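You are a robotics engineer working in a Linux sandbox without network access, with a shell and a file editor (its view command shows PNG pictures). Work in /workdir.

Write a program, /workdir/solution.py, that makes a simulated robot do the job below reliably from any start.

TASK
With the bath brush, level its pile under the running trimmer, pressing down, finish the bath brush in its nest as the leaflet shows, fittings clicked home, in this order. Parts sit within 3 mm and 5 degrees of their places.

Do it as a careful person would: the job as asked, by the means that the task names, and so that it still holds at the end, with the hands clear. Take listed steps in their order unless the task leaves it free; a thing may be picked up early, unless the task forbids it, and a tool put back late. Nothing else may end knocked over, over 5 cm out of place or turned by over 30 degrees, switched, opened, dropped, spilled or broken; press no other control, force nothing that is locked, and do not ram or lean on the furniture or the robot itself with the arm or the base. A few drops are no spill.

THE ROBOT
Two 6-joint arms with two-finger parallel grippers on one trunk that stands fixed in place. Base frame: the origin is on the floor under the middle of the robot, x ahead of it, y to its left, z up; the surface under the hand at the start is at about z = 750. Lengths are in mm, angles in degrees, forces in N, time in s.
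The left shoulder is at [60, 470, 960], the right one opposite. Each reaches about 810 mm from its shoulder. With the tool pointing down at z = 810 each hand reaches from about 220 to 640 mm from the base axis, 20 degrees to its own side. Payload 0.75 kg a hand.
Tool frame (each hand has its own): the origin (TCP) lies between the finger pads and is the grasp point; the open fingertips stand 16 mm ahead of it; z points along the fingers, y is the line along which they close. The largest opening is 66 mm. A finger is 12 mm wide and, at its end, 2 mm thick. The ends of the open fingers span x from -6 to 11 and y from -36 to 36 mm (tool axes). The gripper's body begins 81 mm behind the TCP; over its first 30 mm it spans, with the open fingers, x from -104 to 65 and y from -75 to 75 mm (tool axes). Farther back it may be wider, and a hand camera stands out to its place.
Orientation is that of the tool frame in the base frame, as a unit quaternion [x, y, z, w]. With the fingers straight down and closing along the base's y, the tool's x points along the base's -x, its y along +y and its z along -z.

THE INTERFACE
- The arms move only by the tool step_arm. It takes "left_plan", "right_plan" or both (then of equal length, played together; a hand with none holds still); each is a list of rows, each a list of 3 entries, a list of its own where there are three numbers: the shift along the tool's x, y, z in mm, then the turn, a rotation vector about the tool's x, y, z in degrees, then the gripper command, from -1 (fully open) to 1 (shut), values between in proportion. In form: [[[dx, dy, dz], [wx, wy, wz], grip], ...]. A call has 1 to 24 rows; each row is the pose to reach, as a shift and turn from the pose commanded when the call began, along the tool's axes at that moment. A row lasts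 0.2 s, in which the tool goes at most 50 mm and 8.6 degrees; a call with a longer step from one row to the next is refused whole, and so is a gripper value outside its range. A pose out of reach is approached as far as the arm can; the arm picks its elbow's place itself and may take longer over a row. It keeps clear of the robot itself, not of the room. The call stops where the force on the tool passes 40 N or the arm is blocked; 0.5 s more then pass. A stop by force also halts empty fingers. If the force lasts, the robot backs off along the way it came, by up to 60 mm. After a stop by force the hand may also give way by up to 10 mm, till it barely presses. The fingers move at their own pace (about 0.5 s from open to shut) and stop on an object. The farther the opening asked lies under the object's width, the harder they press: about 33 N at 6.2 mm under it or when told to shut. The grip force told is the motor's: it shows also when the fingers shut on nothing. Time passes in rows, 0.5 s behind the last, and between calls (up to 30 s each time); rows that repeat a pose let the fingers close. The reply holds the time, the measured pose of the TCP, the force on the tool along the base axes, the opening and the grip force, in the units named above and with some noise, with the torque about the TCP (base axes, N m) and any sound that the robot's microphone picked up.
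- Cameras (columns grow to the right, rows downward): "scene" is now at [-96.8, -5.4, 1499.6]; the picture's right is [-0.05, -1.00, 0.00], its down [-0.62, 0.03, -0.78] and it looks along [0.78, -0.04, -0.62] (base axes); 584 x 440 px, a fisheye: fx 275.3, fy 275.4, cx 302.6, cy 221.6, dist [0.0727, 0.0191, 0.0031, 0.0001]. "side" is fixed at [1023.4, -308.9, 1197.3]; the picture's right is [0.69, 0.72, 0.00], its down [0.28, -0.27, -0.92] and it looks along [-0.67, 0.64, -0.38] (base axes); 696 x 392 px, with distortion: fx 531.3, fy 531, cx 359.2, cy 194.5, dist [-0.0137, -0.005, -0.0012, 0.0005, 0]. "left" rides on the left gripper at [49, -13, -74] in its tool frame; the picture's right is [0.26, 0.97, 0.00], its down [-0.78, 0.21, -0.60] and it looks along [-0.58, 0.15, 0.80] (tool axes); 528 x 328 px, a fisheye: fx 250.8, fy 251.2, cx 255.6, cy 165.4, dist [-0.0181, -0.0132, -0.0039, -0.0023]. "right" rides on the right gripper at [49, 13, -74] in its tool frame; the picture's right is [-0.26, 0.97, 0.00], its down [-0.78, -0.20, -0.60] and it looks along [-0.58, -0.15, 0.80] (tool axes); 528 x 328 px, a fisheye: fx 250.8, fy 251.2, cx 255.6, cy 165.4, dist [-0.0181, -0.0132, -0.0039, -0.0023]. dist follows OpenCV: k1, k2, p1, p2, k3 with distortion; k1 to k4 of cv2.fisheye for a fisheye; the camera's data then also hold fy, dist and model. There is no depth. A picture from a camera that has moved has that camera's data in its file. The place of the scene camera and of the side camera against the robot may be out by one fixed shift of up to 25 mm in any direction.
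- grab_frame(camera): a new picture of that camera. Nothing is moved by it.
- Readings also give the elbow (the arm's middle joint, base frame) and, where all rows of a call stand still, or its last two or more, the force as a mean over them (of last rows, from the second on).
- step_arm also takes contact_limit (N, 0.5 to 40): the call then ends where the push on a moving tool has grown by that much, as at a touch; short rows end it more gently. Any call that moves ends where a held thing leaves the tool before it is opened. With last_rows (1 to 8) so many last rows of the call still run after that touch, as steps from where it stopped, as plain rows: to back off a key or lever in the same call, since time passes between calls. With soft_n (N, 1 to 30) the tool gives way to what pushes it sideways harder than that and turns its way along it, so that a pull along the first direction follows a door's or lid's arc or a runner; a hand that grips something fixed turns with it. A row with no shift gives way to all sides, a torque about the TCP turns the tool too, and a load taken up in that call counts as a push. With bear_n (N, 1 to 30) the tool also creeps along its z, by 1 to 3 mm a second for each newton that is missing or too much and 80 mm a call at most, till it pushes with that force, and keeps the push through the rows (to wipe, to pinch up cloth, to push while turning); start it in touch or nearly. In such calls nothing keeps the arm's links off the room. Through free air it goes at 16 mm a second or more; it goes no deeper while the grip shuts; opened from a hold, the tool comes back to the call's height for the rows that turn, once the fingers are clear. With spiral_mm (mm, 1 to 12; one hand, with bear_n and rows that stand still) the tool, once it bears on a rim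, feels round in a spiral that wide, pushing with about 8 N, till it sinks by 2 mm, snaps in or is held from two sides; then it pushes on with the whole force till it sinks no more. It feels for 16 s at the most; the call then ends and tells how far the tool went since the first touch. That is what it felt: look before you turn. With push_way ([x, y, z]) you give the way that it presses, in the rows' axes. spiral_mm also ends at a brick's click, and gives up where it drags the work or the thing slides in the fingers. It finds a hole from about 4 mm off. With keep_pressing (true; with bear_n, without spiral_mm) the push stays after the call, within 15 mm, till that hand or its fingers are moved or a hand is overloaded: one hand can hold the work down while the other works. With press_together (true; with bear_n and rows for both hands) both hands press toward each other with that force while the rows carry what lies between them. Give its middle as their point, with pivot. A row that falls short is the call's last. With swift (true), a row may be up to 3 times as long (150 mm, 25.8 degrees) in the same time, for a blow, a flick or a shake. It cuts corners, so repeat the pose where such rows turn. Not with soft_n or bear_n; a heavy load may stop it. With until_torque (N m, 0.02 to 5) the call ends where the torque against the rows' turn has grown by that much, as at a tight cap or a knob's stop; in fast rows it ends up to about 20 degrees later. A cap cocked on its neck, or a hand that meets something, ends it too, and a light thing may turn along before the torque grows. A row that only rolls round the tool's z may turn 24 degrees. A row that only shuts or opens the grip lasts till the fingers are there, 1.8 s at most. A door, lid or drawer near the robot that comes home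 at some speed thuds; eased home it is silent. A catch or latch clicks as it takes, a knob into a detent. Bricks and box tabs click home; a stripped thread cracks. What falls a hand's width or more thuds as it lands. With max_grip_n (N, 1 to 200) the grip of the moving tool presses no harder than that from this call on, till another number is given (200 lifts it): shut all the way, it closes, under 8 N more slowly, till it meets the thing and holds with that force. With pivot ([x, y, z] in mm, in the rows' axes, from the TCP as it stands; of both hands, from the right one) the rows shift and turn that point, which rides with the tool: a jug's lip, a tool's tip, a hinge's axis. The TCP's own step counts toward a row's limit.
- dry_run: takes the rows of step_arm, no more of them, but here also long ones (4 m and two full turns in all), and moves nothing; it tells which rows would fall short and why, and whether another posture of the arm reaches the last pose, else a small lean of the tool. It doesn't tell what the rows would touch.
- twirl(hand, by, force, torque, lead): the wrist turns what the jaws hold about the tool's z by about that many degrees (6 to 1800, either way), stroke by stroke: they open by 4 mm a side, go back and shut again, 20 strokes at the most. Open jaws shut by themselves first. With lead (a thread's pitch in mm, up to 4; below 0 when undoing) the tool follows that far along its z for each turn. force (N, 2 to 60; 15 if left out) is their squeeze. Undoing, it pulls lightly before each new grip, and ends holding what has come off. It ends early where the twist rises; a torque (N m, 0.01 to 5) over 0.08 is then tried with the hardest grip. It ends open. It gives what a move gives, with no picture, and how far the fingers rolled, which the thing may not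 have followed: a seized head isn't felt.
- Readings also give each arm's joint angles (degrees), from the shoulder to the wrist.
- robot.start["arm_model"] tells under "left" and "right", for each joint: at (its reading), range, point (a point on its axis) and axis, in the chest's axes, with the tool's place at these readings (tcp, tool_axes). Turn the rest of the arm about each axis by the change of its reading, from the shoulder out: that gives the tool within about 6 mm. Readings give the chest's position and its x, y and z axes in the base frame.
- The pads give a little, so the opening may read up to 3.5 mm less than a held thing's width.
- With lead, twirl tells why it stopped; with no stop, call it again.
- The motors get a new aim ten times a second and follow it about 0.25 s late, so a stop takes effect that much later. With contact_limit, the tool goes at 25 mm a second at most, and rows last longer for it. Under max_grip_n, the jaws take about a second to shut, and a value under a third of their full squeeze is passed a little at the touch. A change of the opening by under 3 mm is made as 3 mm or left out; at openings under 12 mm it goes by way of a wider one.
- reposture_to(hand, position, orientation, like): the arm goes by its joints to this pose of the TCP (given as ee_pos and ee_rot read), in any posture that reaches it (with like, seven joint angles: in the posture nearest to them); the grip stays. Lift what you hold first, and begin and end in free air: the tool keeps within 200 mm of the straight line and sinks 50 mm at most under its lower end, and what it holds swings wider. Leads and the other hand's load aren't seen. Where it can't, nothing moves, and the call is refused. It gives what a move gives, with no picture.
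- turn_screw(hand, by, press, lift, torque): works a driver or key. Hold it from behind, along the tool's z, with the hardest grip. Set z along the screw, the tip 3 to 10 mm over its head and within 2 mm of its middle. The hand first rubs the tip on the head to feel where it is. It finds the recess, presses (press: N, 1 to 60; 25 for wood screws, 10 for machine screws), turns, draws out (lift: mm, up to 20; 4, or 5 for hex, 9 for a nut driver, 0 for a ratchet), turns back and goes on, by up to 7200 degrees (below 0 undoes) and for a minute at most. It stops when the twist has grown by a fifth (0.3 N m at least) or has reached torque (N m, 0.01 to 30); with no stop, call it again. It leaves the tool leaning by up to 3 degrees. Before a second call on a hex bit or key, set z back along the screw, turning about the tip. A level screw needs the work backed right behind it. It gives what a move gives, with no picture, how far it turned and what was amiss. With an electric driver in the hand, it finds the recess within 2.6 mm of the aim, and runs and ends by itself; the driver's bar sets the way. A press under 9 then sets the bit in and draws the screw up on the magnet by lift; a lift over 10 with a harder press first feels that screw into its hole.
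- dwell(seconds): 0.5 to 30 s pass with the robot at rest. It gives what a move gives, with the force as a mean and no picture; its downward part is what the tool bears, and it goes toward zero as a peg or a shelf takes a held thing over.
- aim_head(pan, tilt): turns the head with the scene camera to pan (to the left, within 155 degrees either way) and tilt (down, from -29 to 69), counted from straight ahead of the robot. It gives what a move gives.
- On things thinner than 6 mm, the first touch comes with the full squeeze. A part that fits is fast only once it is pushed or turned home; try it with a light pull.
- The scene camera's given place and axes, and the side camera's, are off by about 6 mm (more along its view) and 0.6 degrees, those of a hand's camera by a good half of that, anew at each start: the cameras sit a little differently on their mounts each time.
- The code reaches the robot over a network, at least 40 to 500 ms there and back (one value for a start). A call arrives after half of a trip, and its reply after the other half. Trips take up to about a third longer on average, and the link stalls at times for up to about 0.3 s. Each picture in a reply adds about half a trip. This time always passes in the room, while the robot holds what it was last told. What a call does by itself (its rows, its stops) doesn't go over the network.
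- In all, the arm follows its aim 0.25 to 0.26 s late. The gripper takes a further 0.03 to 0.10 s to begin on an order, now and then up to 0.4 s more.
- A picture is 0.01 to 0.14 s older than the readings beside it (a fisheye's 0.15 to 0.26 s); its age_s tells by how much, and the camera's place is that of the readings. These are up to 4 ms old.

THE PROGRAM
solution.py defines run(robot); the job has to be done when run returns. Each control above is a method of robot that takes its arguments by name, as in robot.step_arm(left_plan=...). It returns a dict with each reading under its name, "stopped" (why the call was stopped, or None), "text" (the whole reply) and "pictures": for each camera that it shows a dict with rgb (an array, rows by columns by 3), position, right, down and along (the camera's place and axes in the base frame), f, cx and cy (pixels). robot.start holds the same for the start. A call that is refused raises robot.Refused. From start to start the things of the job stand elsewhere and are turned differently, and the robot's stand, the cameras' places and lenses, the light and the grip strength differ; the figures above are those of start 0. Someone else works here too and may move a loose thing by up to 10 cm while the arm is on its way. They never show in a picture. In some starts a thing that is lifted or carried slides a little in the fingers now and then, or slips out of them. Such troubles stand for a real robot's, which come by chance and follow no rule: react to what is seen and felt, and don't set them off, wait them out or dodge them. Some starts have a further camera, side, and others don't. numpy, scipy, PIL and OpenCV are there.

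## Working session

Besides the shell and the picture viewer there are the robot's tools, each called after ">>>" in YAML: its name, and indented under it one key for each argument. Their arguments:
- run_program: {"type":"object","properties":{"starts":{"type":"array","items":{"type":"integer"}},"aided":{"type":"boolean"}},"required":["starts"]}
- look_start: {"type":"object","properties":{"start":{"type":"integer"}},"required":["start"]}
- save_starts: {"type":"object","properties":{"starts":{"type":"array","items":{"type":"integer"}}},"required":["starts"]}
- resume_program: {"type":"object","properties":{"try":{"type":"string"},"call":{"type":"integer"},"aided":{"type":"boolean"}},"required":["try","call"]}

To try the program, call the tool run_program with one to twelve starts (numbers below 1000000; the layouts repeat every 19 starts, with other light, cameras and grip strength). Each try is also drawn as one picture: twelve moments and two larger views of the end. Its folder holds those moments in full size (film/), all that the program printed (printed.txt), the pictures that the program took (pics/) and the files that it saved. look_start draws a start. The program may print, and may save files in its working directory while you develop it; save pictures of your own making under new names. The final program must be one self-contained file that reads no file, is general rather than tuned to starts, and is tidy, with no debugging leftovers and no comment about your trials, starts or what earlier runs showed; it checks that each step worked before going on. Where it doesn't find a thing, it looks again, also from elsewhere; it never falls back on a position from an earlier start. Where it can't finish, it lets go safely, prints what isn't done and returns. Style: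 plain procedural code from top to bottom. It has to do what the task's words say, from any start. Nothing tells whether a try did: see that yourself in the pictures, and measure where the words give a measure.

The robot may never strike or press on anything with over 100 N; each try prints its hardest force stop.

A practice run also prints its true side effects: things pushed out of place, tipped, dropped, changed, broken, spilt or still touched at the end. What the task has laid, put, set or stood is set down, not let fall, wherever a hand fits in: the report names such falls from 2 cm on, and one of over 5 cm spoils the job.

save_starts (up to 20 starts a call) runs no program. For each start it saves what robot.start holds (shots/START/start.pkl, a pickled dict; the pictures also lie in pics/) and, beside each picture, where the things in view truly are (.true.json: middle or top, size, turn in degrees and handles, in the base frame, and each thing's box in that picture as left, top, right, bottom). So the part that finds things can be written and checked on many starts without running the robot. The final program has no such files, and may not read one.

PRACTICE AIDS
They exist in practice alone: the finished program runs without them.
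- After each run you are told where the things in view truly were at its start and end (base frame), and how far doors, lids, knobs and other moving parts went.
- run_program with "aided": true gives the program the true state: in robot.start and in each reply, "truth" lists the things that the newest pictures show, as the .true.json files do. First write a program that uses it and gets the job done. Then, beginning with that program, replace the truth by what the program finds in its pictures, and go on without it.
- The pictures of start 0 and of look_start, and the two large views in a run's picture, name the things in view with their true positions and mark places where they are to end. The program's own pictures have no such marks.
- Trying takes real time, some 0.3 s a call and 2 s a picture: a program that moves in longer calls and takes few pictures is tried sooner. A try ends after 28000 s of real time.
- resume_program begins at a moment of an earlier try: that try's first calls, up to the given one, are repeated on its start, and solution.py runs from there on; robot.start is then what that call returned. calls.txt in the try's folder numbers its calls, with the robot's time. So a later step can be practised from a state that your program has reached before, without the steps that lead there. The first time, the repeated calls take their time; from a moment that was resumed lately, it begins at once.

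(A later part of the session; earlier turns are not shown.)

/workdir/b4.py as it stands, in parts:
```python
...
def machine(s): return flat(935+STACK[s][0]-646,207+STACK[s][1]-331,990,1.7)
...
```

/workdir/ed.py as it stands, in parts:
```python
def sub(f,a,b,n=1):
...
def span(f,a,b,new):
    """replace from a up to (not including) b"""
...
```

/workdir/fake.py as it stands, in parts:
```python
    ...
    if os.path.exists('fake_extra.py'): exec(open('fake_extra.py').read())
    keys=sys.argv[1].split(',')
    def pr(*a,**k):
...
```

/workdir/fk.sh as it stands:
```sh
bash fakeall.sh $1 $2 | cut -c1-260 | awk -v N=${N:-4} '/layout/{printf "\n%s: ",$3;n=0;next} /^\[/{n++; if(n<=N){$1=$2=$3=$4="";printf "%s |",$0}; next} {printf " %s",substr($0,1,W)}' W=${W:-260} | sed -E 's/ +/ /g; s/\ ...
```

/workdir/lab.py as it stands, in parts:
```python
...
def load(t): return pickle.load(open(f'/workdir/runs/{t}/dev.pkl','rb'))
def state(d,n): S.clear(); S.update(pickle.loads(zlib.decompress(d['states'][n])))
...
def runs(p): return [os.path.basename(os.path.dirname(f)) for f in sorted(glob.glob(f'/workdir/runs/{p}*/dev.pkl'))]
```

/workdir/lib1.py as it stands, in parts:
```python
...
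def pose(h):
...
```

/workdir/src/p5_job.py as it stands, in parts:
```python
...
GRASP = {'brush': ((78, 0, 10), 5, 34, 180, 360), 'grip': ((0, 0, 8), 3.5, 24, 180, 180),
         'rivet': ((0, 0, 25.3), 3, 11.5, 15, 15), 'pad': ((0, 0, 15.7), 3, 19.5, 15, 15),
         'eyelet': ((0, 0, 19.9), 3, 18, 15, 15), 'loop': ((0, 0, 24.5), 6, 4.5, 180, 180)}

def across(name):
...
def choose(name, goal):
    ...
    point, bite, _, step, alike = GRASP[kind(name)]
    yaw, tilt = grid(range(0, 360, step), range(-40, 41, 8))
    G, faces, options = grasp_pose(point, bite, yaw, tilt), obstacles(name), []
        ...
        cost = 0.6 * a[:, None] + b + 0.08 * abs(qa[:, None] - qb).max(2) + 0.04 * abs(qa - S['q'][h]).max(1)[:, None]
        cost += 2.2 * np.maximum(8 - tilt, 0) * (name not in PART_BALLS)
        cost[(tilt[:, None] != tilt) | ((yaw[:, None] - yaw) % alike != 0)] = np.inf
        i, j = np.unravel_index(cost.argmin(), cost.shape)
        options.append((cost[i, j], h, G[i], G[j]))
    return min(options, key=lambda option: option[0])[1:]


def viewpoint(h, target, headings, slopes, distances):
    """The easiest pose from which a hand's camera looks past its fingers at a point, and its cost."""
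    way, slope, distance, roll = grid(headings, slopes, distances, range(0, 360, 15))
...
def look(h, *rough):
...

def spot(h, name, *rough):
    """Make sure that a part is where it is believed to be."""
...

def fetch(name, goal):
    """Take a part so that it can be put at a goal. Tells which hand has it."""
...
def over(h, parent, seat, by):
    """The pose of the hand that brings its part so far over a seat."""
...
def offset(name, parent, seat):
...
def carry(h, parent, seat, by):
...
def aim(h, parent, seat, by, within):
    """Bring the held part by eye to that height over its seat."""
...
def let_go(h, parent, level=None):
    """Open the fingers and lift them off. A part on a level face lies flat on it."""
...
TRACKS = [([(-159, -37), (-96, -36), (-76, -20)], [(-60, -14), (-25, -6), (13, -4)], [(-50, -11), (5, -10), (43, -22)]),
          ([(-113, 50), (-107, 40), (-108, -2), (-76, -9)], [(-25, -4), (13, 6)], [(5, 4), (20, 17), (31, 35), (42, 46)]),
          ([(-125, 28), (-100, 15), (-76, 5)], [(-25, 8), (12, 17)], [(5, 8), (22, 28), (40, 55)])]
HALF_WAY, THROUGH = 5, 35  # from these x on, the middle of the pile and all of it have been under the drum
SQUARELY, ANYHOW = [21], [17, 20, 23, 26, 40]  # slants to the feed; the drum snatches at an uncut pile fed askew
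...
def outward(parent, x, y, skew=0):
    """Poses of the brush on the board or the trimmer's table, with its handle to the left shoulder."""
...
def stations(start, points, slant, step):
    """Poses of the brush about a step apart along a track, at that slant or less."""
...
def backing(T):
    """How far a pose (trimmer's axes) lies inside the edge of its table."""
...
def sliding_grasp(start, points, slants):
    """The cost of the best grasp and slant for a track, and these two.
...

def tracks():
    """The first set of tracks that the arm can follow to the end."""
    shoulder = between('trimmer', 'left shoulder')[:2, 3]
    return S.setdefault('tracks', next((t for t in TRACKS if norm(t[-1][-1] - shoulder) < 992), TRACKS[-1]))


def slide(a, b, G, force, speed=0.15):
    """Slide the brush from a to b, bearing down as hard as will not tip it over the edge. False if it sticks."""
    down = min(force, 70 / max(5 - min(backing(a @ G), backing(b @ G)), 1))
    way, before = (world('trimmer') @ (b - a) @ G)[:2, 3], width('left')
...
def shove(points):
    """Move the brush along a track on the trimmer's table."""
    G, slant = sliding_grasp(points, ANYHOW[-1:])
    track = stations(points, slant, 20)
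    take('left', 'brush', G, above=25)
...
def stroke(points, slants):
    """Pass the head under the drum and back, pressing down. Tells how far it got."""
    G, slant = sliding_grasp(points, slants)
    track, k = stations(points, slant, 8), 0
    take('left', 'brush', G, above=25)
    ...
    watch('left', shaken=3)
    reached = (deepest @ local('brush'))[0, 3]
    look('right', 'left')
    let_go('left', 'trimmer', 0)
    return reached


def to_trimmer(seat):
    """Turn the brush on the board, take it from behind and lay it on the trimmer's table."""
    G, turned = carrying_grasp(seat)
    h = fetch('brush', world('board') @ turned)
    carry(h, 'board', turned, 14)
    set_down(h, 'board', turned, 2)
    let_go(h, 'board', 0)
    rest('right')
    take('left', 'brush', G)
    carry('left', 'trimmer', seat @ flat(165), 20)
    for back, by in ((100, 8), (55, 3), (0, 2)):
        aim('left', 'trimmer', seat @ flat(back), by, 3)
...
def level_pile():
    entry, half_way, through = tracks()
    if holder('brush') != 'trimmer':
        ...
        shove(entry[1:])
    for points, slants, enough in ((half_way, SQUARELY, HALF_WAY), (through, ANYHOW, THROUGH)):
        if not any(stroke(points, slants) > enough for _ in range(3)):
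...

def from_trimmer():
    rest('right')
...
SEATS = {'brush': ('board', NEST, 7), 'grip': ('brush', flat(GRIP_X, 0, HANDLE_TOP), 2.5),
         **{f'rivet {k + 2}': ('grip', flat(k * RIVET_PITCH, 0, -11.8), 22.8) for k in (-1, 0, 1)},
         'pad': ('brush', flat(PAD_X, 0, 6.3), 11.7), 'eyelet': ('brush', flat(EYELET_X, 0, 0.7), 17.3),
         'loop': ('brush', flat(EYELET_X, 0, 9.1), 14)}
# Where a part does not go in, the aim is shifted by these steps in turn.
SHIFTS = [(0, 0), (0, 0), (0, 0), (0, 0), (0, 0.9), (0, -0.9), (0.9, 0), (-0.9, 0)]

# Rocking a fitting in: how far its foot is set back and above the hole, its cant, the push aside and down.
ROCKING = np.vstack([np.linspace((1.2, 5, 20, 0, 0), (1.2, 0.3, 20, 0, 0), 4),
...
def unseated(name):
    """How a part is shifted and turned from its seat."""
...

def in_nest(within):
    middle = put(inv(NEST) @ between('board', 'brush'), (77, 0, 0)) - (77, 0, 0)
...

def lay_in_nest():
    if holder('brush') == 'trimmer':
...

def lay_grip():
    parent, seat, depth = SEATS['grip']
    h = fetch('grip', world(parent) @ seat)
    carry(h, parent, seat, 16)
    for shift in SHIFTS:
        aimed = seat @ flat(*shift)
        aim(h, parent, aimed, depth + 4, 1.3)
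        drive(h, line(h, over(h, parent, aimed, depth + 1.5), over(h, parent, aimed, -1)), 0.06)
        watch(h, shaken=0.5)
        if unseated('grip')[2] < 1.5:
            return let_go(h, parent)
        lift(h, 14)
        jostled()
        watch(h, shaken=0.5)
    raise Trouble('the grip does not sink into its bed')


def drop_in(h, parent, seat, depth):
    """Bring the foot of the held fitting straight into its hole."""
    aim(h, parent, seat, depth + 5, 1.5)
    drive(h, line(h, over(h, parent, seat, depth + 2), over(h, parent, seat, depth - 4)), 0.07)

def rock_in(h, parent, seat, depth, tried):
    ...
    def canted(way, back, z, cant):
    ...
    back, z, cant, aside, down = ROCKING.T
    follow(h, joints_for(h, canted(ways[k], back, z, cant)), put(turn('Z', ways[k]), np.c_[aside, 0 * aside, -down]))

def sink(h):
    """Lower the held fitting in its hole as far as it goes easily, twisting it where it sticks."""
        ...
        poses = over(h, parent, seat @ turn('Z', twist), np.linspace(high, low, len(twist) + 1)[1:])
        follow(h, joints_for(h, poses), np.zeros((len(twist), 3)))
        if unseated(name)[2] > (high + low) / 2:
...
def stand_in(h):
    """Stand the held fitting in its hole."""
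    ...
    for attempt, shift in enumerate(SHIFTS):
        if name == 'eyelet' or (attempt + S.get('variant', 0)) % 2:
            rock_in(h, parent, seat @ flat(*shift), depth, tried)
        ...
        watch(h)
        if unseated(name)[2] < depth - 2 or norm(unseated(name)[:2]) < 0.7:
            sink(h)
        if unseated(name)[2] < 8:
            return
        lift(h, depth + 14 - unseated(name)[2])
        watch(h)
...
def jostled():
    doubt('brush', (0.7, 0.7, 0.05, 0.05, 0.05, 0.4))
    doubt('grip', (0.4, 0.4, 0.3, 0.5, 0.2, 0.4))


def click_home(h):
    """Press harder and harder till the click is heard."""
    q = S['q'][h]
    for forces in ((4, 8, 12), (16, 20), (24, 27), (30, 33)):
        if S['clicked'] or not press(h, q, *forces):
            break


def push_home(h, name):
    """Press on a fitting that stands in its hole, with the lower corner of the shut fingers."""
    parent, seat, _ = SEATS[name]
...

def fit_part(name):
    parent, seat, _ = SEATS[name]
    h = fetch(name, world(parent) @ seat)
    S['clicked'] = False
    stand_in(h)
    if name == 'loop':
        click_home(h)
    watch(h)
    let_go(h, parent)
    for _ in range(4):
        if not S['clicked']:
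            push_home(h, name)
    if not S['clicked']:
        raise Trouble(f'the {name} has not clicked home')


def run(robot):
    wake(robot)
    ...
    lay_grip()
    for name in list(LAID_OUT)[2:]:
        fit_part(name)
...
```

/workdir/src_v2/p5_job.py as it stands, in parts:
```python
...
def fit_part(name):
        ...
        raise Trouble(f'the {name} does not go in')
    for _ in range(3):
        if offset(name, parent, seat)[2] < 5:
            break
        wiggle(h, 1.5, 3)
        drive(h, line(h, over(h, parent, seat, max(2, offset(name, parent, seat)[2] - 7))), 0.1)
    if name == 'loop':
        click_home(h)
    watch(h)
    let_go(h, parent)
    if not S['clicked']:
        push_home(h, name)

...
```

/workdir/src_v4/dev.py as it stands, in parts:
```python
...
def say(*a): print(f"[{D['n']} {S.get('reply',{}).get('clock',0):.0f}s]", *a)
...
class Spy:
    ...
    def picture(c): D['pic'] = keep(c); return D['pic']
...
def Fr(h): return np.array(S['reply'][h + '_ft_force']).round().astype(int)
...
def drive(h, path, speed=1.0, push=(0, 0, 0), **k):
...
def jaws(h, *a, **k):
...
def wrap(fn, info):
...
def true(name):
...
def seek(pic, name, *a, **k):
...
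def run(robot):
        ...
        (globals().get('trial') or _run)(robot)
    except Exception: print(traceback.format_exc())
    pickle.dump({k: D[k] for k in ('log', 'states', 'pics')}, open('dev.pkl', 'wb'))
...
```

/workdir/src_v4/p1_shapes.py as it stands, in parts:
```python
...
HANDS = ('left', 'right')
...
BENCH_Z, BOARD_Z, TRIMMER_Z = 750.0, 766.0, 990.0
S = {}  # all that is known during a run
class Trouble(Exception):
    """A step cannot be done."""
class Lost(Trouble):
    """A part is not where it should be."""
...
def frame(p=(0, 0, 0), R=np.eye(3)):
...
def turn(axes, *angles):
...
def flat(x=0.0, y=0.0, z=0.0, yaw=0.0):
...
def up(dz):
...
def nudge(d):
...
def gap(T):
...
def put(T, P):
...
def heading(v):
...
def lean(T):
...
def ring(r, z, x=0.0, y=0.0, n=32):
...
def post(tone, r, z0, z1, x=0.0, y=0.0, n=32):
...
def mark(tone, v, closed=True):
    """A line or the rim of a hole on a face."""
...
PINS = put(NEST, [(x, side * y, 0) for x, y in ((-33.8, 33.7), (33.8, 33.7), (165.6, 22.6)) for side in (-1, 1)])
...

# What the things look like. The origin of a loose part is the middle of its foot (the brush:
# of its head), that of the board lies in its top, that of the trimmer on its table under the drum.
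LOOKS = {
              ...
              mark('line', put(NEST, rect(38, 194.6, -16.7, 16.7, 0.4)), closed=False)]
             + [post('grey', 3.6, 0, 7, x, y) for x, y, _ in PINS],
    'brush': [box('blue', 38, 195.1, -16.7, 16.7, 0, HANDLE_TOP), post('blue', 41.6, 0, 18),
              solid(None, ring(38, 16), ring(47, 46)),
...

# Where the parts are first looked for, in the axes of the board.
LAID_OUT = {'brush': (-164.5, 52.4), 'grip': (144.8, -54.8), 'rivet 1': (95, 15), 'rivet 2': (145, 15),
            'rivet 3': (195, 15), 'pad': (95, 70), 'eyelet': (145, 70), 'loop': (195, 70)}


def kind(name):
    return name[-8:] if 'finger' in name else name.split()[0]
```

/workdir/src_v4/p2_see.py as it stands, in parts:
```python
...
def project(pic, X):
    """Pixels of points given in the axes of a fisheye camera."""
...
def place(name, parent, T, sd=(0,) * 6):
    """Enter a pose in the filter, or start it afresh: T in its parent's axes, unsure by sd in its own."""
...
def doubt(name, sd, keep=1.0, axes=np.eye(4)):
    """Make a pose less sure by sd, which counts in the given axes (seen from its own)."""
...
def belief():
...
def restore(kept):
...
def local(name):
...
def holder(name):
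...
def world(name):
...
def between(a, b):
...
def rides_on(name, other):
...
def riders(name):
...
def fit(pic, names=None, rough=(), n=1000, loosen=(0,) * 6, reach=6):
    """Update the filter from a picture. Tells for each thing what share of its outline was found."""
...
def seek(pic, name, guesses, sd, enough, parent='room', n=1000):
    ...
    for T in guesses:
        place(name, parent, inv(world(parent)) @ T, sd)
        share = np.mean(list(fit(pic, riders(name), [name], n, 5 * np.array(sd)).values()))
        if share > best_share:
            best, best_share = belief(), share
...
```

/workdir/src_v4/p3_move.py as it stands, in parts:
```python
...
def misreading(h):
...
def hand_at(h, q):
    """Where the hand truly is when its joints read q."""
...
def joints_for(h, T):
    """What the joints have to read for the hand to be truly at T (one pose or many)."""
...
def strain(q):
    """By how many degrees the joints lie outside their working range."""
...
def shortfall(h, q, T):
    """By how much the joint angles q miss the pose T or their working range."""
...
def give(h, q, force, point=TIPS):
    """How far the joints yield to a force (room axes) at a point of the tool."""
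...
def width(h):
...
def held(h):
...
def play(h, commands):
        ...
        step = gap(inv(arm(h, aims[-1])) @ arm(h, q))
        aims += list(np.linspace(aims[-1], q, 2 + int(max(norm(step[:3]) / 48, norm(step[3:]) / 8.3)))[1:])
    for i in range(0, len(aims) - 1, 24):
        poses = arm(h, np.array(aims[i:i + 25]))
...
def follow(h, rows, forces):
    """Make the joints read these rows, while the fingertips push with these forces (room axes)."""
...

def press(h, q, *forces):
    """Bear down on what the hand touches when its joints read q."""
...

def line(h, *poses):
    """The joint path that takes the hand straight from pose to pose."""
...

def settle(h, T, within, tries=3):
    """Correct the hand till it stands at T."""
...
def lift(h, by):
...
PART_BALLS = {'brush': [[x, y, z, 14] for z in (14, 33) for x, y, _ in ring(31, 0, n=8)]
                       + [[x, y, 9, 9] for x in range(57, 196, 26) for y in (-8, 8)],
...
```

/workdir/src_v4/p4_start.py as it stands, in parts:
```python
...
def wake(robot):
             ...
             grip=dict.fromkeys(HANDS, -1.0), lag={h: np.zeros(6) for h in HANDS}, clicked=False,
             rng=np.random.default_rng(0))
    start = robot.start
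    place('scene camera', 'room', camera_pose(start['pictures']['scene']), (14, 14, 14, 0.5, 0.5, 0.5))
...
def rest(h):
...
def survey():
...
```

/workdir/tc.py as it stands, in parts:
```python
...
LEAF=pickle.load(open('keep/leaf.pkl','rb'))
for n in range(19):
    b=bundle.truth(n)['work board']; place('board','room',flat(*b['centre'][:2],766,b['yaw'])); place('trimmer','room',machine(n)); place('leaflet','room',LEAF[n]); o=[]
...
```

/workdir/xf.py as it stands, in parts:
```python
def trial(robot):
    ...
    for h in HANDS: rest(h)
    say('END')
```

```bash
cd /workdir && sed -i "s/LEAF\[n\]/LEAF.get(n,flat(b['centre'][0]-90,b['centre'][1]+485,750,2))/; s/for n in range(19):/for n in map(int,sys.argv[1:]):/" tc.py && python tc.py 9 10 11 17 && python - <<'E'
exec(open('lab.py').read())
from b4 import machine
for t in runs('060')+runs('045'):
    d=load(t); state(d,60); n=int(t.split('start')[1])%19
    dr=[x for e in d['log'] if e[1]!='drive' for x in e[3].get('truth',[]) if x['name']=='sanding drum'][0]['centre']
    if n in(5,10,7,2,17): print(t,n,dr,machine(n)[:2,3].round(),between('left shoulder','trimmer')[:3,3].round()+(60,470,960),misreading('left').round(1))
E
```

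```text
9 80 a190 t52 s21 q67, 86 a190 t55 s17 q55 | 87 a190 t58 s21 q76, 130 a190 t85 s26 q91 | 90 a190 t82 s21 q95, 122 a190 t82 s17 q92
10 221 a190 t76 s21 q25, 874 a190 t82 s23 q19 | 218 a190 t73 s21 q24, 160 a190 t88 s40 q40 | 134 a190 t73 s21 q32, 132 a190 t85 s40 q41
11 88 a190 t67 s21 q45, 107 a190 t79 s23 q38 | 86 a190 t64 s21 q42, 146 a190 t88 s23 q58 | 85 a190 t67 s21 q50, 112 a190 t85 s23 q59
17 151 a190 t70 s21 q30, 432 a190 t85 s40 q29 | 120 a190 t70 s21 q36, 194 a190 t88 s23 q55 | 110 a190 t67 s21 q36, 146 a190 t88 s26 q58
060_start268 2 [885.0, 57.0, 1044.0] [885.  57.] [890.  51. 990.] [ 0.1  0.2 -0.2  0.7 -1.5 -0.5]
060_start271 5 [935.0, 6.0, 1044.0] [935.   7.] [937.   9. 984.] [-1.5  0.3 -0.1  2.2  1.1 -0.2]
060_start273 7 [935.0, 56.0, 1044.0] [935.  57.] [928.  58. 990.] [-0.8  0.   0.   1.4  2.3 -4.7]
060_start276 10 [935.0, 56.0, 1044.0] [935.  57.] [934.  57. 990.] [-1.3  0.1 -0.4  2.9  1.4 -1.3]
060_start283 17 [885.0, 7.0, 1044.0] [885.   7.] [886.  12. 991.] [ 2.   1.1 -1.1 -6.7  0.4 -0.9]
045_start249 2 [885.0, 57.0, 1044.0] [885.  57.] [887.  50. 991.] [ 0.2  0.2 -0.4  0.8 -1.5 -0.5]
045_start252 5 [935.0, 6.0, 1044.0] [935.   7.] [938.   7. 990.] [-1.2  0.2 -0.3  2.1  1.  -0.1]Traceback (most recent call last):
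  File "<stdin>", line 4, in <module>
  File "<string>", line 5, in state
KeyError: 60
```

```bash
cd /workdir && cat > /tmp/e.py <<'E'
from ed import *
# ---- shapes
sub('p1','''             + [post('grey', 3.6, 0, 7, x, y) for x, y, _ in PINS],''','''             + [post('grey', 3.6, 0, 7, x, y) for x, y, _ in PINS]
             + [mark('dark', ring(r, 8, *LAID_OUT[name])) for name, r in zip(FITTINGS, (3, 3, 3, 3.8, 5.5))],''')
span('p1','# Where the parts are first looked for','\ndef kind','')
sub('p1','''
# What the things look like.''','''
# Where the parts are first looked for, in the axes of the board.
LAID_OUT = {'brush': (-164.5, 52.4), 'grip': (144.8, -54.8), 'rivet 1': (95, 15), 'rivet 2': (145, 15),
            'rivet 3': (195, 15), 'pad': (95, 70), 'eyelet': (145, 70), 'loop': (195, 70)}
FITTINGS = list(LAID_OUT)[2:]

# What the things look like.''')
sub('p4',"list(LAID_OUT)[2:]","FITTINGS")
# ---- moving
span('p3','def line(h','def settle','''def through(h, poses):
    """The joint path through poses that lie close together."""
    path = joints_for(h, poses)
    jump = abs(np.diff(path, axis=0, prepend=[S['q'][h]])).max()
    if jump > 90 or shortfall(h, path, poses).max() > strain(S['q'][h]) + 20:
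        raise Trouble(f'the {h} arm cannot reach')
    return path


def line(h, *poses):
    """The joint path that takes the hand straight from pose to pose."""
    legs = zip((world(h),) + poses, poses)
    return through(h, np.array([a @ nudge(gap(inv(a) @ b) * t) for a, b in legs for t in np.linspace(0.1, 1, 10)]))


''')
sub('p3',"""        aims += list(np.linspace(aims[-1], q, 2 + int(max(norm(step[:3]) / 48, norm(step[3:]) / 8.3)))[1:])
""","""        cuts = int(max(norm(step[:3]) / 48, norm(step[3:]) / 8.3, abs(q - aims[-1]).max() / 12))
        aims += list(np.linspace(aims[-1], q, cuts + 2)[1:])
""")
span('p3','def press(h','def through','')
# ---- seeing parts
span('p5','def spot(h','def fetch','''def loosen(name, by):
    """Allow for a part having slid or, in the fingers, pivoted."""
    if holder(name) in HANDS:
        swing = min(by, 5) * (5 if GRASP[kind(name)][3] < 180 else 1.5)
        doubt(name, (0.7 * by, 0.15 * by, 0.5 * by, swing / 2, swing, 0.5 * by), axes=inv(local(name)) @ up(-3))
    else:
        doubt(name, by * np.array([0.7, 0.7, 0.05, 0.05, 0.05, 0.4]))


def spot(h, name, *rough):
    """Make sure that a part is where it is believed to be, or close by."""
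    before, views = belief(), []
    for wider in (0, 4, 13):
        restore(before)
        loosen(name, wider)
        doubt(h, min(wider, 4) * np.array([0.6, 0.6, 0.6, 0.1, 0.1, 0.1]))
        views.append((look(h, *((holder(name), name) if wider else rough))[name] - wider / 80, belief()))
        if views[-1][0] > (0.5 if name == 'brush' else 0.35):
            break
    share, best = max(views, key=lambda view: view[0])
    restore(best if share > 0.2 else before)
    if share <= 0.2:
        raise Lost(f'the {name} is not where it was')


def in_fingers(h, name):
    return -3.8 < width(h) - across(name) < 2


def watch(h, *rough, shaken=1.0):
    """Make sure that the hand still holds its part, and see how it lies in the fingers."""
    name = held(h)
    if not in_fingers(h, name):
        raise Lost(f'the {name} has left the fingers')
    loosen(name, shaken)
    spot(h, name, *rough, *[name] * (shaken >= 1))


def take(h, name, G, as_held=None, above=45):
    """Grasp a part at G. One that looks the same when turned counts as grasped at as_held."""
    for _ in range(3):
        S['grip'][h] = 1 - (across(name) + 22) / 33
        travel(h, up(above) @ world(name) @ G)
        spot(h, name, holder(name))
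        drive(h, line(h, up(4) @ world(name) @ G), 0.5, learn=0.15)
        spot(h, name)
        settle(h, world(name) @ G, 2 if name == 'brush' else 1.3)
        T = between(h, name) @ G
        jaws(h, 0)
        if in_fingers(h, name):
            T = flat(y=-T[1, 3]) @ T @ inv(G if as_held is None else as_held)
            S['taken from'] = holder(name), between(holder(name), h) @ T
            place(name, h, T, (0.3, 0.3, 0.3, 0.5, 0.5, 1))
            return watch(h)
        jaws(h, across(name) + 22)
        lift(h, 25)
        doubt(name, (2, 2, 2, 1, 1, 2))
    raise Lost(f'the {name} cannot be grasped')


''')
# ---- trimmer
span('p5','def tracks()','def slide','''def tracks():
    """The set of tracks that suits the arm, the earlier the better."""
    if 'tracks' not in S:
        costs = [sliding_grasp(outward('trimmer', *entry[-1]), last, ANYHOW)[0] for entry, _, last in TRACKS]
        S['tracks'] = TRACKS[np.argmin(np.add(costs, (0, 110, 170)))]
    return S['tracks']


''')
sub('p5',"""    G, slant = sliding_grasp(points, ANYHOW[-1:])
    track = stations(points, slant, 20)""","""    _, G, slant = sliding_grasp(local('brush'), points, ANYHOW[-1:])
    track = stations(local('brush'), points, slant, 20)""")
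sub('p5',"""    G, slant = sliding_grasp(points, slants)
    track, k = stations(points, slant, 8), 0""","""    _, G, slant = sliding_grasp(local('brush'), points, slants)
    track, k = stations(local('brush'), points, slant, 8), 0""")
sub('p5',"""    reached = (deepest @ local('brush'))[0, 3]
    look('right', 'left')
    let_go('left', 'trimmer', 0)
    return reached
""",'''    reached = (deepest @ local('brush'))[0, 3]
    let_go('left', 'trimmer', 0)
    return reached


def pile_top():
    """How high the rear of the pile stands: seen from the side, it is brown before the green machine."""
    pic = picture('right')
    fit(pic, rough=['left'])
    head = local('brush')[:3, 3]
    facing = between('right camera', 'trimmer') @ flat(*head, heading(between('trimmer', 'right camera')[:3, 3] - head))
    aside, z = np.meshgrid(np.arange(-50, -19.0), np.arange(54, 25, -1.0))
    uv = project(pic, put(facing, np.dstack([0 * z, aside, z])))
    r, g, _ = cv2.split(cv2.blur(cv2.remap(pic['smooth'], np.float32(uv), None, cv2.INTER_LINEAR), (5, 1)))
    brown = (r - g) / (r + g + 30)
    return np.percentile(z[2 + (brown[4:] - brown[:-4]).argmax(0), 0], 92)
''')
span('p5','''    for points, slants, enough in''','def from_trimmer','''    for _ in range(3):
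        if S['reached'] < HALF_WAY:
            S['reached'] = stroke(half_way, SQUARELY)
    for less in (0, 2, 4, 6):
        S['reached'] = max(S['reached'], stroke(right_through, ANYHOW))
        if pile_top() < LEVELLED + less / 2 and S['reached'] > THROUGH - less:
            return
    raise Trouble('the pile is not level')


''')
sub('p5',"entry, half_way, through = tracks()","entry, half_way, right_through = tracks()")
sub('p5',"DIP = 3 ","LEVELLED = 41  # a levelled pile stands lower than this\nDIP = 3 ")
# ---- assembly
span('p5','SHIFTS = ','# Rocking','''SHIFTS = [(0, 0)] * 4 + [(0, 1), (0, -1), (1, 0), (-1, 0), (0, -1.6), (0, 1.6), (-1.6, 0), (1.6, 0)]
SWAY = np.array([(1, 0, 0), (-1, 0, 0), (0, 1, 0), (0, -1, 0)]).repeat(4, 0) * np.tile((0.5, 1, 1, 0), 4)[:, None]

''')
span('p5','def lay_grip','def drop_in','''def lay_grip():
    """Lower the grip on to its bed and sway it till it drops in."""
    parent, seat, depth = SEATS['grip']
    h = fetch('grip', world(parent) @ seat)
    carry(h, parent, seat, 16)
    for shift in SHIFTS:
        aimed = seat @ flat(*shift)
        aim(h, parent, aimed, depth + 4, 1.3)
        drive(h, line(h, over(h, parent, aimed, depth + 1.5), over(h, parent, aimed, -1)), 0.06)
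        rows = through(h, over(h, parent, aimed @ frame(1.5 * SWAY), -1))
        follow(h, rows, [sideways(h, heading(way), norm(way)) for way in SWAY @ world(parent)[:3, :3].T])
        loosen('brush', 2)
        watch(h, 'brush')
        if (abs(unseated('grip')) < (2, 2, 1.5, 4, 1.5, 2)).all():
            return let_go(h, parent)
        lift(h, 14)
        watch(h, shaken=0.5)
    raise Trouble('the grip does not sink into its bed')


''')
sub('p5','def lay_in_nest():','''def sideways(h, way, force):
    """A level push in that direction, kept so small that the hand could not run far with it."""
    push, q = put(turn('Z', way), (force, 0, 0)), S['q'][h]
    run_off = norm((hand_at(h, q + give(h, q, push)) - hand_at(h, q))[:3, 3])
    return push * min(1, 5 * force / (run_off + 1e-6))


def lay_in_nest():''')
sub('p5',"""    follow(h, joints_for(h, canted(ways[k], back, z, cant)), put(turn('Z', ways[k]), np.c_[aside, 0 * aside, -down]))""",
"""    pushes = np.outer(aside, sideways(h, ways[k], 1)) - np.outer(down, (0, 0, 1))
    follow(h, through(h, canted(ways[k], back, z, cant)), pushes)""")
sub('p5',"follow(h, joints_for(h, poses), np.zeros","follow(h, through(h, poses), np.zeros")
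sub('p5',"if name == 'eyelet' or (attempt + S.get('variant', 0)) % 2:","if name == 'eyelet' or attempt % 2 != (name == 'loop'):")
sub('p5',"""        if unseated(name)[2] < depth - 2 or norm(unseated(name)[:2]) < 0.7:
            sink(h)
        if unseated(name)[2] < 8:
            return
""","""        if norm(unseated(name)[:2]) < (5 if unseated(name)[2] < depth - 2 else 0.7):
            sink(h)
        if in_hole(name):
            return
""")
sub('p5','def in_nest(within):','''def in_hole(name):
    return norm(unseated(name)[:2]) < 4 and unseated(name)[2] < 8


def in_nest(within):''')
sub('p5',"    doubt('brush', (0.7, 0.7, 0.05, 0.05, 0.05, 0.4))\n","    loosen('brush', 1)\n")
span('p5','def click_home','def push_home','''def click_home(h):
    """Press harder and harder till the click is heard; sway the push, in case it is not straight."""
    q, down = S['q'][h], np.array([0, 0, -1])
    for pushes in (np.outer((4, 8, 12), down), np.outer((16, 20), down), 14 * down + 2 * SWAY, 20 * down + 3 * SWAY,
                   np.outer((24, 28, 31), down)):
        if S['clicked'] or not follow(h, [q] * len(pushes), pushes):
            break


''')
s=open('src/p5_job.py').read(); s=s[:s.index('def fit_part')]+'''def fit_part(name):
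    parent, seat, _ = SEATS[name]
    if not S['clicked']:
        h = fetch(name, world(parent) @ seat)
        stand_in(h)
        if name == 'loop':
            click_home(h)
        watch(h)
        let_go(h, parent)
        for _ in range(4):
            if name != 'loop' and not S['clicked']:
                push_home(h, name)
    if not (S['clicked'] and in_hole(name)):
        raise Trouble(f'the {name} has not clicked home')


'''; open('src/p5_job.py','w').write(s)
open('src/p6_run.py','w').write('''# ---------------------------------------------------------------- after a mishap

def put_back(h):
    """Lay a held part down where it was taken from, and open the fingers."""
    name, (parent, seat) = held(h), S['taken from']
    if in_fingers(h, name) and offset(name, parent, seat)[2] > 5 and not (S['clicked'] and in_hole(name)):
        lift(h, 25)
        travel(h, over(h, parent, seat, 25), 0.6)
        drive(h, line(h, over(h, parent, seat, 1)), 0.1)
    if name != 'brush' and in_hole(name):
        parent = SEATS[name][0]
    place(name, parent, between(parent, name), (2, 2, 1, 1, 1, 2))
    jaws(h, across(name) + 16)


def withdraw():
    for h in HANDS:
        if held(h):
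            put_back(h)
        if abs(S['q'][h] - REST).max() > 5:
            lift(h, 25)
            rest(h)


def find(name):
    pass


def attempt(name, step, *given):
    """Do a step. After a mishap, free the hands, find the step's part again and start over."""
    S['clicked'] = False
    for tries_left in (3, 2, 1, 0):
        try:
            return step(*given)
        except (Trouble, S['robot'].Refused) as trouble:
            if not tries_left:
                raise
            print(f'Trying again: {trouble}')
            if name == 'brush' or holder(name) not in HANDS or not in_fingers(holder(name), name):
                withdraw()
                find(name)


def run(robot):
    steps = [('level the pile', 'brush', level_pile), ('lay the brush in its nest', 'brush', lay_in_nest),
             ('lay the grip in its bed', 'grip', lay_grip)]
    steps += [(f'click the {name} home', name, fit_part, name) for name in FITTINGS]
    steps += [('leave the brush straight in its nest', 'brush', lay_in_nest)]
    try:
        wake(robot)
        survey()
        while steps:
            attempt(*steps[0][1:])
            steps.pop(0)
    except (Trouble, robot.Refused) as trouble:
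        print(f'Stopped: {trouble}. Not done:', '; '.join(step[0] for step in steps))
    try:
        withdraw()
    except (Trouble, robot.Refused) as trouble:
        print(f'The hands are not clear: {trouble}')
''')
E
PYTHONPATH=. python /tmp/e.py; cat build.py; tail -12 src/p1_shapes.py
```

```text
"""build.py [final | trial.py | -] [try call]"""
import sys,glob,pickle,base64
a=sys.argv[1:]
s=''.join(open(f).read() for f in sorted(glob.glob('/workdir/src/p[0-9]*.py')))
if a[:1]==['final']: s=s.rstrip()+'\n'
else:
    s+='\n'+open('/workdir/src/dev.py').read()
    if a and a[0]!='-': s+=open(a[0]).read()
    if len(a)>2: s+=f"\nCALL={a[2]}\nSTATE={base64.b64encode(pickle.load(open(f'/workdir/runs/{a[1]}/dev.pkl','rb'))['states'][int(a[2])])!r}\n"
compile(s,'solution.py','exec'); open('/workdir/solution.py','w').write(s)
    'grip': [box(None, -42, 42, -12, 12, 0, 11)],
    'rivet': [post(None, 6, 0, 28, n=8)],
    'pad': [post(None, 10, 0, 20, n=8)],
    'eyelet': [post(None, 9, 0, 23, n=8)],
    'loop': [box(None, -11, 11, -5, 5, 0, 36)],
}


def kind(name):
    return name[-8:] if 'finger' in name else name.split()[0]
```

```bash
cd /workdir && cat > /tmp/e.py <<'E'
from ed import *
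span('p6','def find(name)','def attempt','''def floor(point):
    """What a part dropped at a point would lie on, and the pose of that spot in its axes."""
    T = inv(world('trimmer')) @ frame(point)
    if T[2, 3] > -20 and backing(T) > 0:
        return 'trimmer', flat(*T[:2, 3])
    x, y, _ = put(inv(world('board')), point)
    on_board, on_tray = abs(x) < 229 and abs(y) < 109, 75 < x < 215 and -5 < y < 90
    return 'board', flat(x, y, 8 * on_tray if on_board else BENCH_Z - BOARD_Z)


def view(name, point):
    """A picture of a place, by the hand that gets there best, with all but the named part laid on it."""
    options = {h: viewpoint(h, point, range(0, 360, 30), (35, 50, 65), (200, 280)) for h in HANDS}
    h = min(HANDS, key=lambda h: options[h][0])
    rest(HANDS[h == 'left'])
    S['grip'][h] = -1.0
    travel(h, options[h][1])
    pic = picture(h)
    fit(pic, [other for other in S['shown'] if not rides_on(other, name)], [floor(point)[0]])
    return pic


def lies_at(name, parent, T):
    T = world(parent) @ T
    pic = view(name, put(T, GRASP[kind(name)][0]))
    return seek(pic, name, [T] * 2, (5, 5, 1.5, 1, 1, 3), 0.6, parent) > 0.45


def find(name):
    """Look for a part where it has been, and then all round there, upright or fallen over."""
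    last = world(name)[:3, 3]
    if any(lies_at(name, *at) for at in ((holder(name), local(name)), S['taken from'][name], SEATS[name][:2])):
        return
    ways = [flat(-GRASP[kind(name)][0][0])] * (kind(name) != 'rivet')
    if kind(name) in FALLEN:
        height, slope = FALLEN[kind(name)]
        ways.append(up(height) @ turn('X', 90 - slope))
    for point in np.vstack([last, put(world('board'), ring(90, 0, n=2)), last + ring(130, 0, n=5)]):
        parent, middle = floor(point)
        guesses = [world(parent) @ middle @ turn('Z', yaw) @ way for yaw in range(0, 360, 30) for way in ways]
        pic = view(name, (world(parent) @ middle)[:3, 3])
        if seek(pic, name, guesses, (45, 45, 0.1, 0.1, 0.1, 12), 0.75, parent, 2000) > 0.45:
            step = floor(world(name)[:3, 3])[1][2, 3] - middle[2, 3]
            if lies_at(name, parent, up(step) @ local(name)):
                return
    raise Trouble(f'the {name} is nowhere to be seen')


''')
sub('p6','def put_back','''# How high the foot of a fallen fitting lies, and how steeply its stem rises.
FALLEN = {'rivet': (2.7, 7.4), 'pad': (9.7, 0), 'eyelet': (5.2, 12)}


def put_back''')
sub('p6',"    name, (parent, seat) = held(h), S['taken from']\n","    name = held(h)\n    parent, seat = S['taken from'][name]\n")
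sub('p5',"S['taken from'] = holder","S['taken from'][name] = holder")
sub('p4',"""             rng=np.random.default_rng(0))
""","""             reached=-np.inf, rng=np.random.default_rng(0))
    S['taken from'] = {name: ('board', flat(*at)) for name, at in LAID_OUT.items()}
""")
sub('p2',"""        place(name, parent, inv(world(parent)) @ T, sd)
        share = np.mean(list(fit(pic, riders(name), [name], n, 5 * np.array(sd)).values()))
""","""        own_sd = (np.reshape(sd, (2, 3)) @ T[:3, :3] ** 2).ravel()
        place(name, parent, inv(world(parent)) @ T, own_sd)
        share = np.mean(list(fit(pic, riders(name), [name], n, 5 * own_sd).values()))
""")
sub('p5',"range(-40, 41, 8))","range(-40, 57, 8))")
sub('p5',"cost += 2.2 * np.maximum(8 - tilt, 0) * (name not in PART_BALLS)","""# Only a tilted hand's camera sees a fitting's foot.
        cost += 3 * np.maximum((20 if name == 'pad' else 8) - tilt, 0) * (name in FITTINGS)""")
sub('p5',"""        options.append((cost[i, j], h, G[i], G[j]))
    return min(options, key=lambda option: option[0])[1:]
""","""        options.append((cost[i, j], h, G[i], G[j]))
    cost, *best = min(options, key=lambda option: option[0])
    if cost > 400:
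        raise Trouble(f'the {name} is out of reach')
    return best
""")
sub('p5',"'loop': ((0, 0, 24.5), 6,","'loop': ((0, 0, 25.5), 5,")
s=open('src/dev.py').read()
import re
s=re.sub(r"wrap\('press'.*\n","wrap('click_home', lambda r, h: (S['clicked'], between('brush', h)[:3, 3], Fr(h)))\nwrap('pile_top', lambda r: (r,))\nwrap('find', lambda r, name: (name, holder(name), gap(local(name)), true(name)))\nwrap('put_back', lambda r, h: (h,))\n",s)
s=re.sub(r"wrap\('sliding_grasp'.*\n","wrap('sliding_grasp', lambda r, st, p, s: (p[-1], round(r[0]), r[1][0, 3], round(180 - lean(r[1])), r[2]))\n",s)
s=s.replace("    except Exception: print(traceback.format_exc())","        say('END')\n    except Exception: print(traceback.format_exc())")
open('src/dev.py','w').write(s)
E
PYTHONPATH=. python /tmp/e.py; python - <<'E'
import re
s=open('/workdir/src/p1_shapes.py').read(); s=s.rstrip()+'\n\n\n'; open('/workdir/src/p1_shapes.py','w').write(s)
E
cat fake_extra.py 2>/dev/null; echo "g['pile_top']=lambda: 35" >> fake_extra.py; cat fakeall.sh; N=3 bash fk.sh "choose_pad" - 2>&1 | head -3
```

```text
export OPENBLAS_NUM_THREADS=1; python build.py ${2:--} && (python fake.py $1 0 1 2 3 4 5 6 7 8 9 >/tmp/f1 2>&1 & python fake.py $1 10 11 12 13 14 15 16 17 18 >/tmp/f2 2>&1; wait); cat /tmp/f1 /tmp/f2 | sed -E 's/np.int64//g; s/[()]//g; s/ +/ /g'

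0: cpu 15.0 clock 555 room [80, 3, 'l', 'hand', 13, 'attempt/level_pile/stroke/slide']
1: cpu 13.4 clock 569 room []
```

```bash
cd /workdir && sed -i 's/keys=sys.argv\[1\].split/keys=sys.argv[1].replace("+"," ").split/' fake.py && N=3 W=130 bash fk.sh "choose+pad" - 2>&1 | sed 's/attempt\///g; s/level_pile\///g'
```

```text
0: pad left tilt 16 [45. 48. 68. -6. 49. 19.] [40. 27. 107. -10. 60. 152.] | cpu 11.7 clock 555 room [80, 3, 'l', 'hand', 13, 'stroke/slide']
1: pad left tilt 16 [58. 52. 61. -10. 54. 34.] [60. 28. 106. -9. 61. 156.] | cpu 12.8 clock 569 room []
2: pad right tilt 24 [49. 39. 88. -4. 29. 8.] [67. 60. 44. 4. 52. -9.] | cpu 12.8 clock 554 room []
3: pad left tilt 16 [54. 53. 58. -3. 53. 12.] [54. 30. 101. -6. 64. 163.] | cpu 14.1 clock 577 room []
4: pad left tilt 16 [54. 53. 58. -13. 58. 49.] [51. 28. 105. -6. 62. 164.] | cpu 13.6 clock 578 room []
5: pad right tilt 16 [37. 36. 91. 4. 37. -12.] [60. 47. 68. 6. 49. -19.] | cpu 12.6 clock 578 room [86, -1, 'l', 'fore', 23, 'stroke/slide', 82, 0, 'l', 'fore', 23, 's
6: pad left tilt 24 [52. 55. 56. -4. 45. 10.] [52. 40. 85. -9. 78. 161.] | cpu 11.7 clock 560 room []
7: pad right tilt 24 [45. 41. 84. -2. 31. 3.] [63. 62. 41. 5. 53. -12.] | cpu 11.0 clock 555 room []
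8: pad right tilt 24 [49. 40. 87. -2. 30. 4.] [68. 59. 46. 5. 51. -11.] | cpu 10.7 clock 568 room []
9: pad left tilt 16 [53. 39. 85. -3. 40. 9.] [52. 21. 119. -8. 55. 161.] | cpu 11.0 clock 545 room []
10: pad right tilt 24 [43. 40. 86. 2. 30. -4.] [63. 56. 53. 7. 48. -17.] | cpu 12.0 clock 555 room []
11: pad left tilt 24 [49. 51. 64. -1. 41. 2.] [48. 37. 90. -12. 74. 156.] | cpu 12.6 clock 557 room []
12: pad right tilt 24 [50. 36. 93. -5. 27. 10.] [68. 56. 53. 3. 48. -7.] | cpu 12.4 clock 556 room []
13: pad left tilt 16 [54. 39. 85. -3. 40. 10.] [53. 20. 119. -8. 55. 162.] | cpu 13.5 clock 550 room []
14: pad right tilt 16 [42. 36. 92. 2. 36. -7.] [64. 49. 64. 4. 51. -15.] | cpu 14.5 clock 605 room [81, 0, 'l', 'hand', 13, 'stroke/slide', 82, 0, 'l', 'hand', 13, 'st
15: pad left tilt 16 [45. 15. 131. 29. 33. -100.] [54. 42. 78. 8. 45. -27.] | cpu 11.2 clock 522 room []
16: pad left tilt 16 [54. 53. 59. -2. 53. 8.] [53. 30. 102. -7. 63. 160.] | cpu 11.7 clock 577 room []
17: pad right tilt 16 [73. 52. 61. -17. 68. 94.] [48. 40. 83. -14. 67. 130.] | cpu 11.9 clock 599 room []
18: pad left tilt 16 [45. 46. 72. 0. 46. -0.] [41. 26. 109. -10. 59. 153.] | cpu 10.7 clock 546 room []
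```

```bash
cd /workdir && python build.py -
```

```text
(no output)
```

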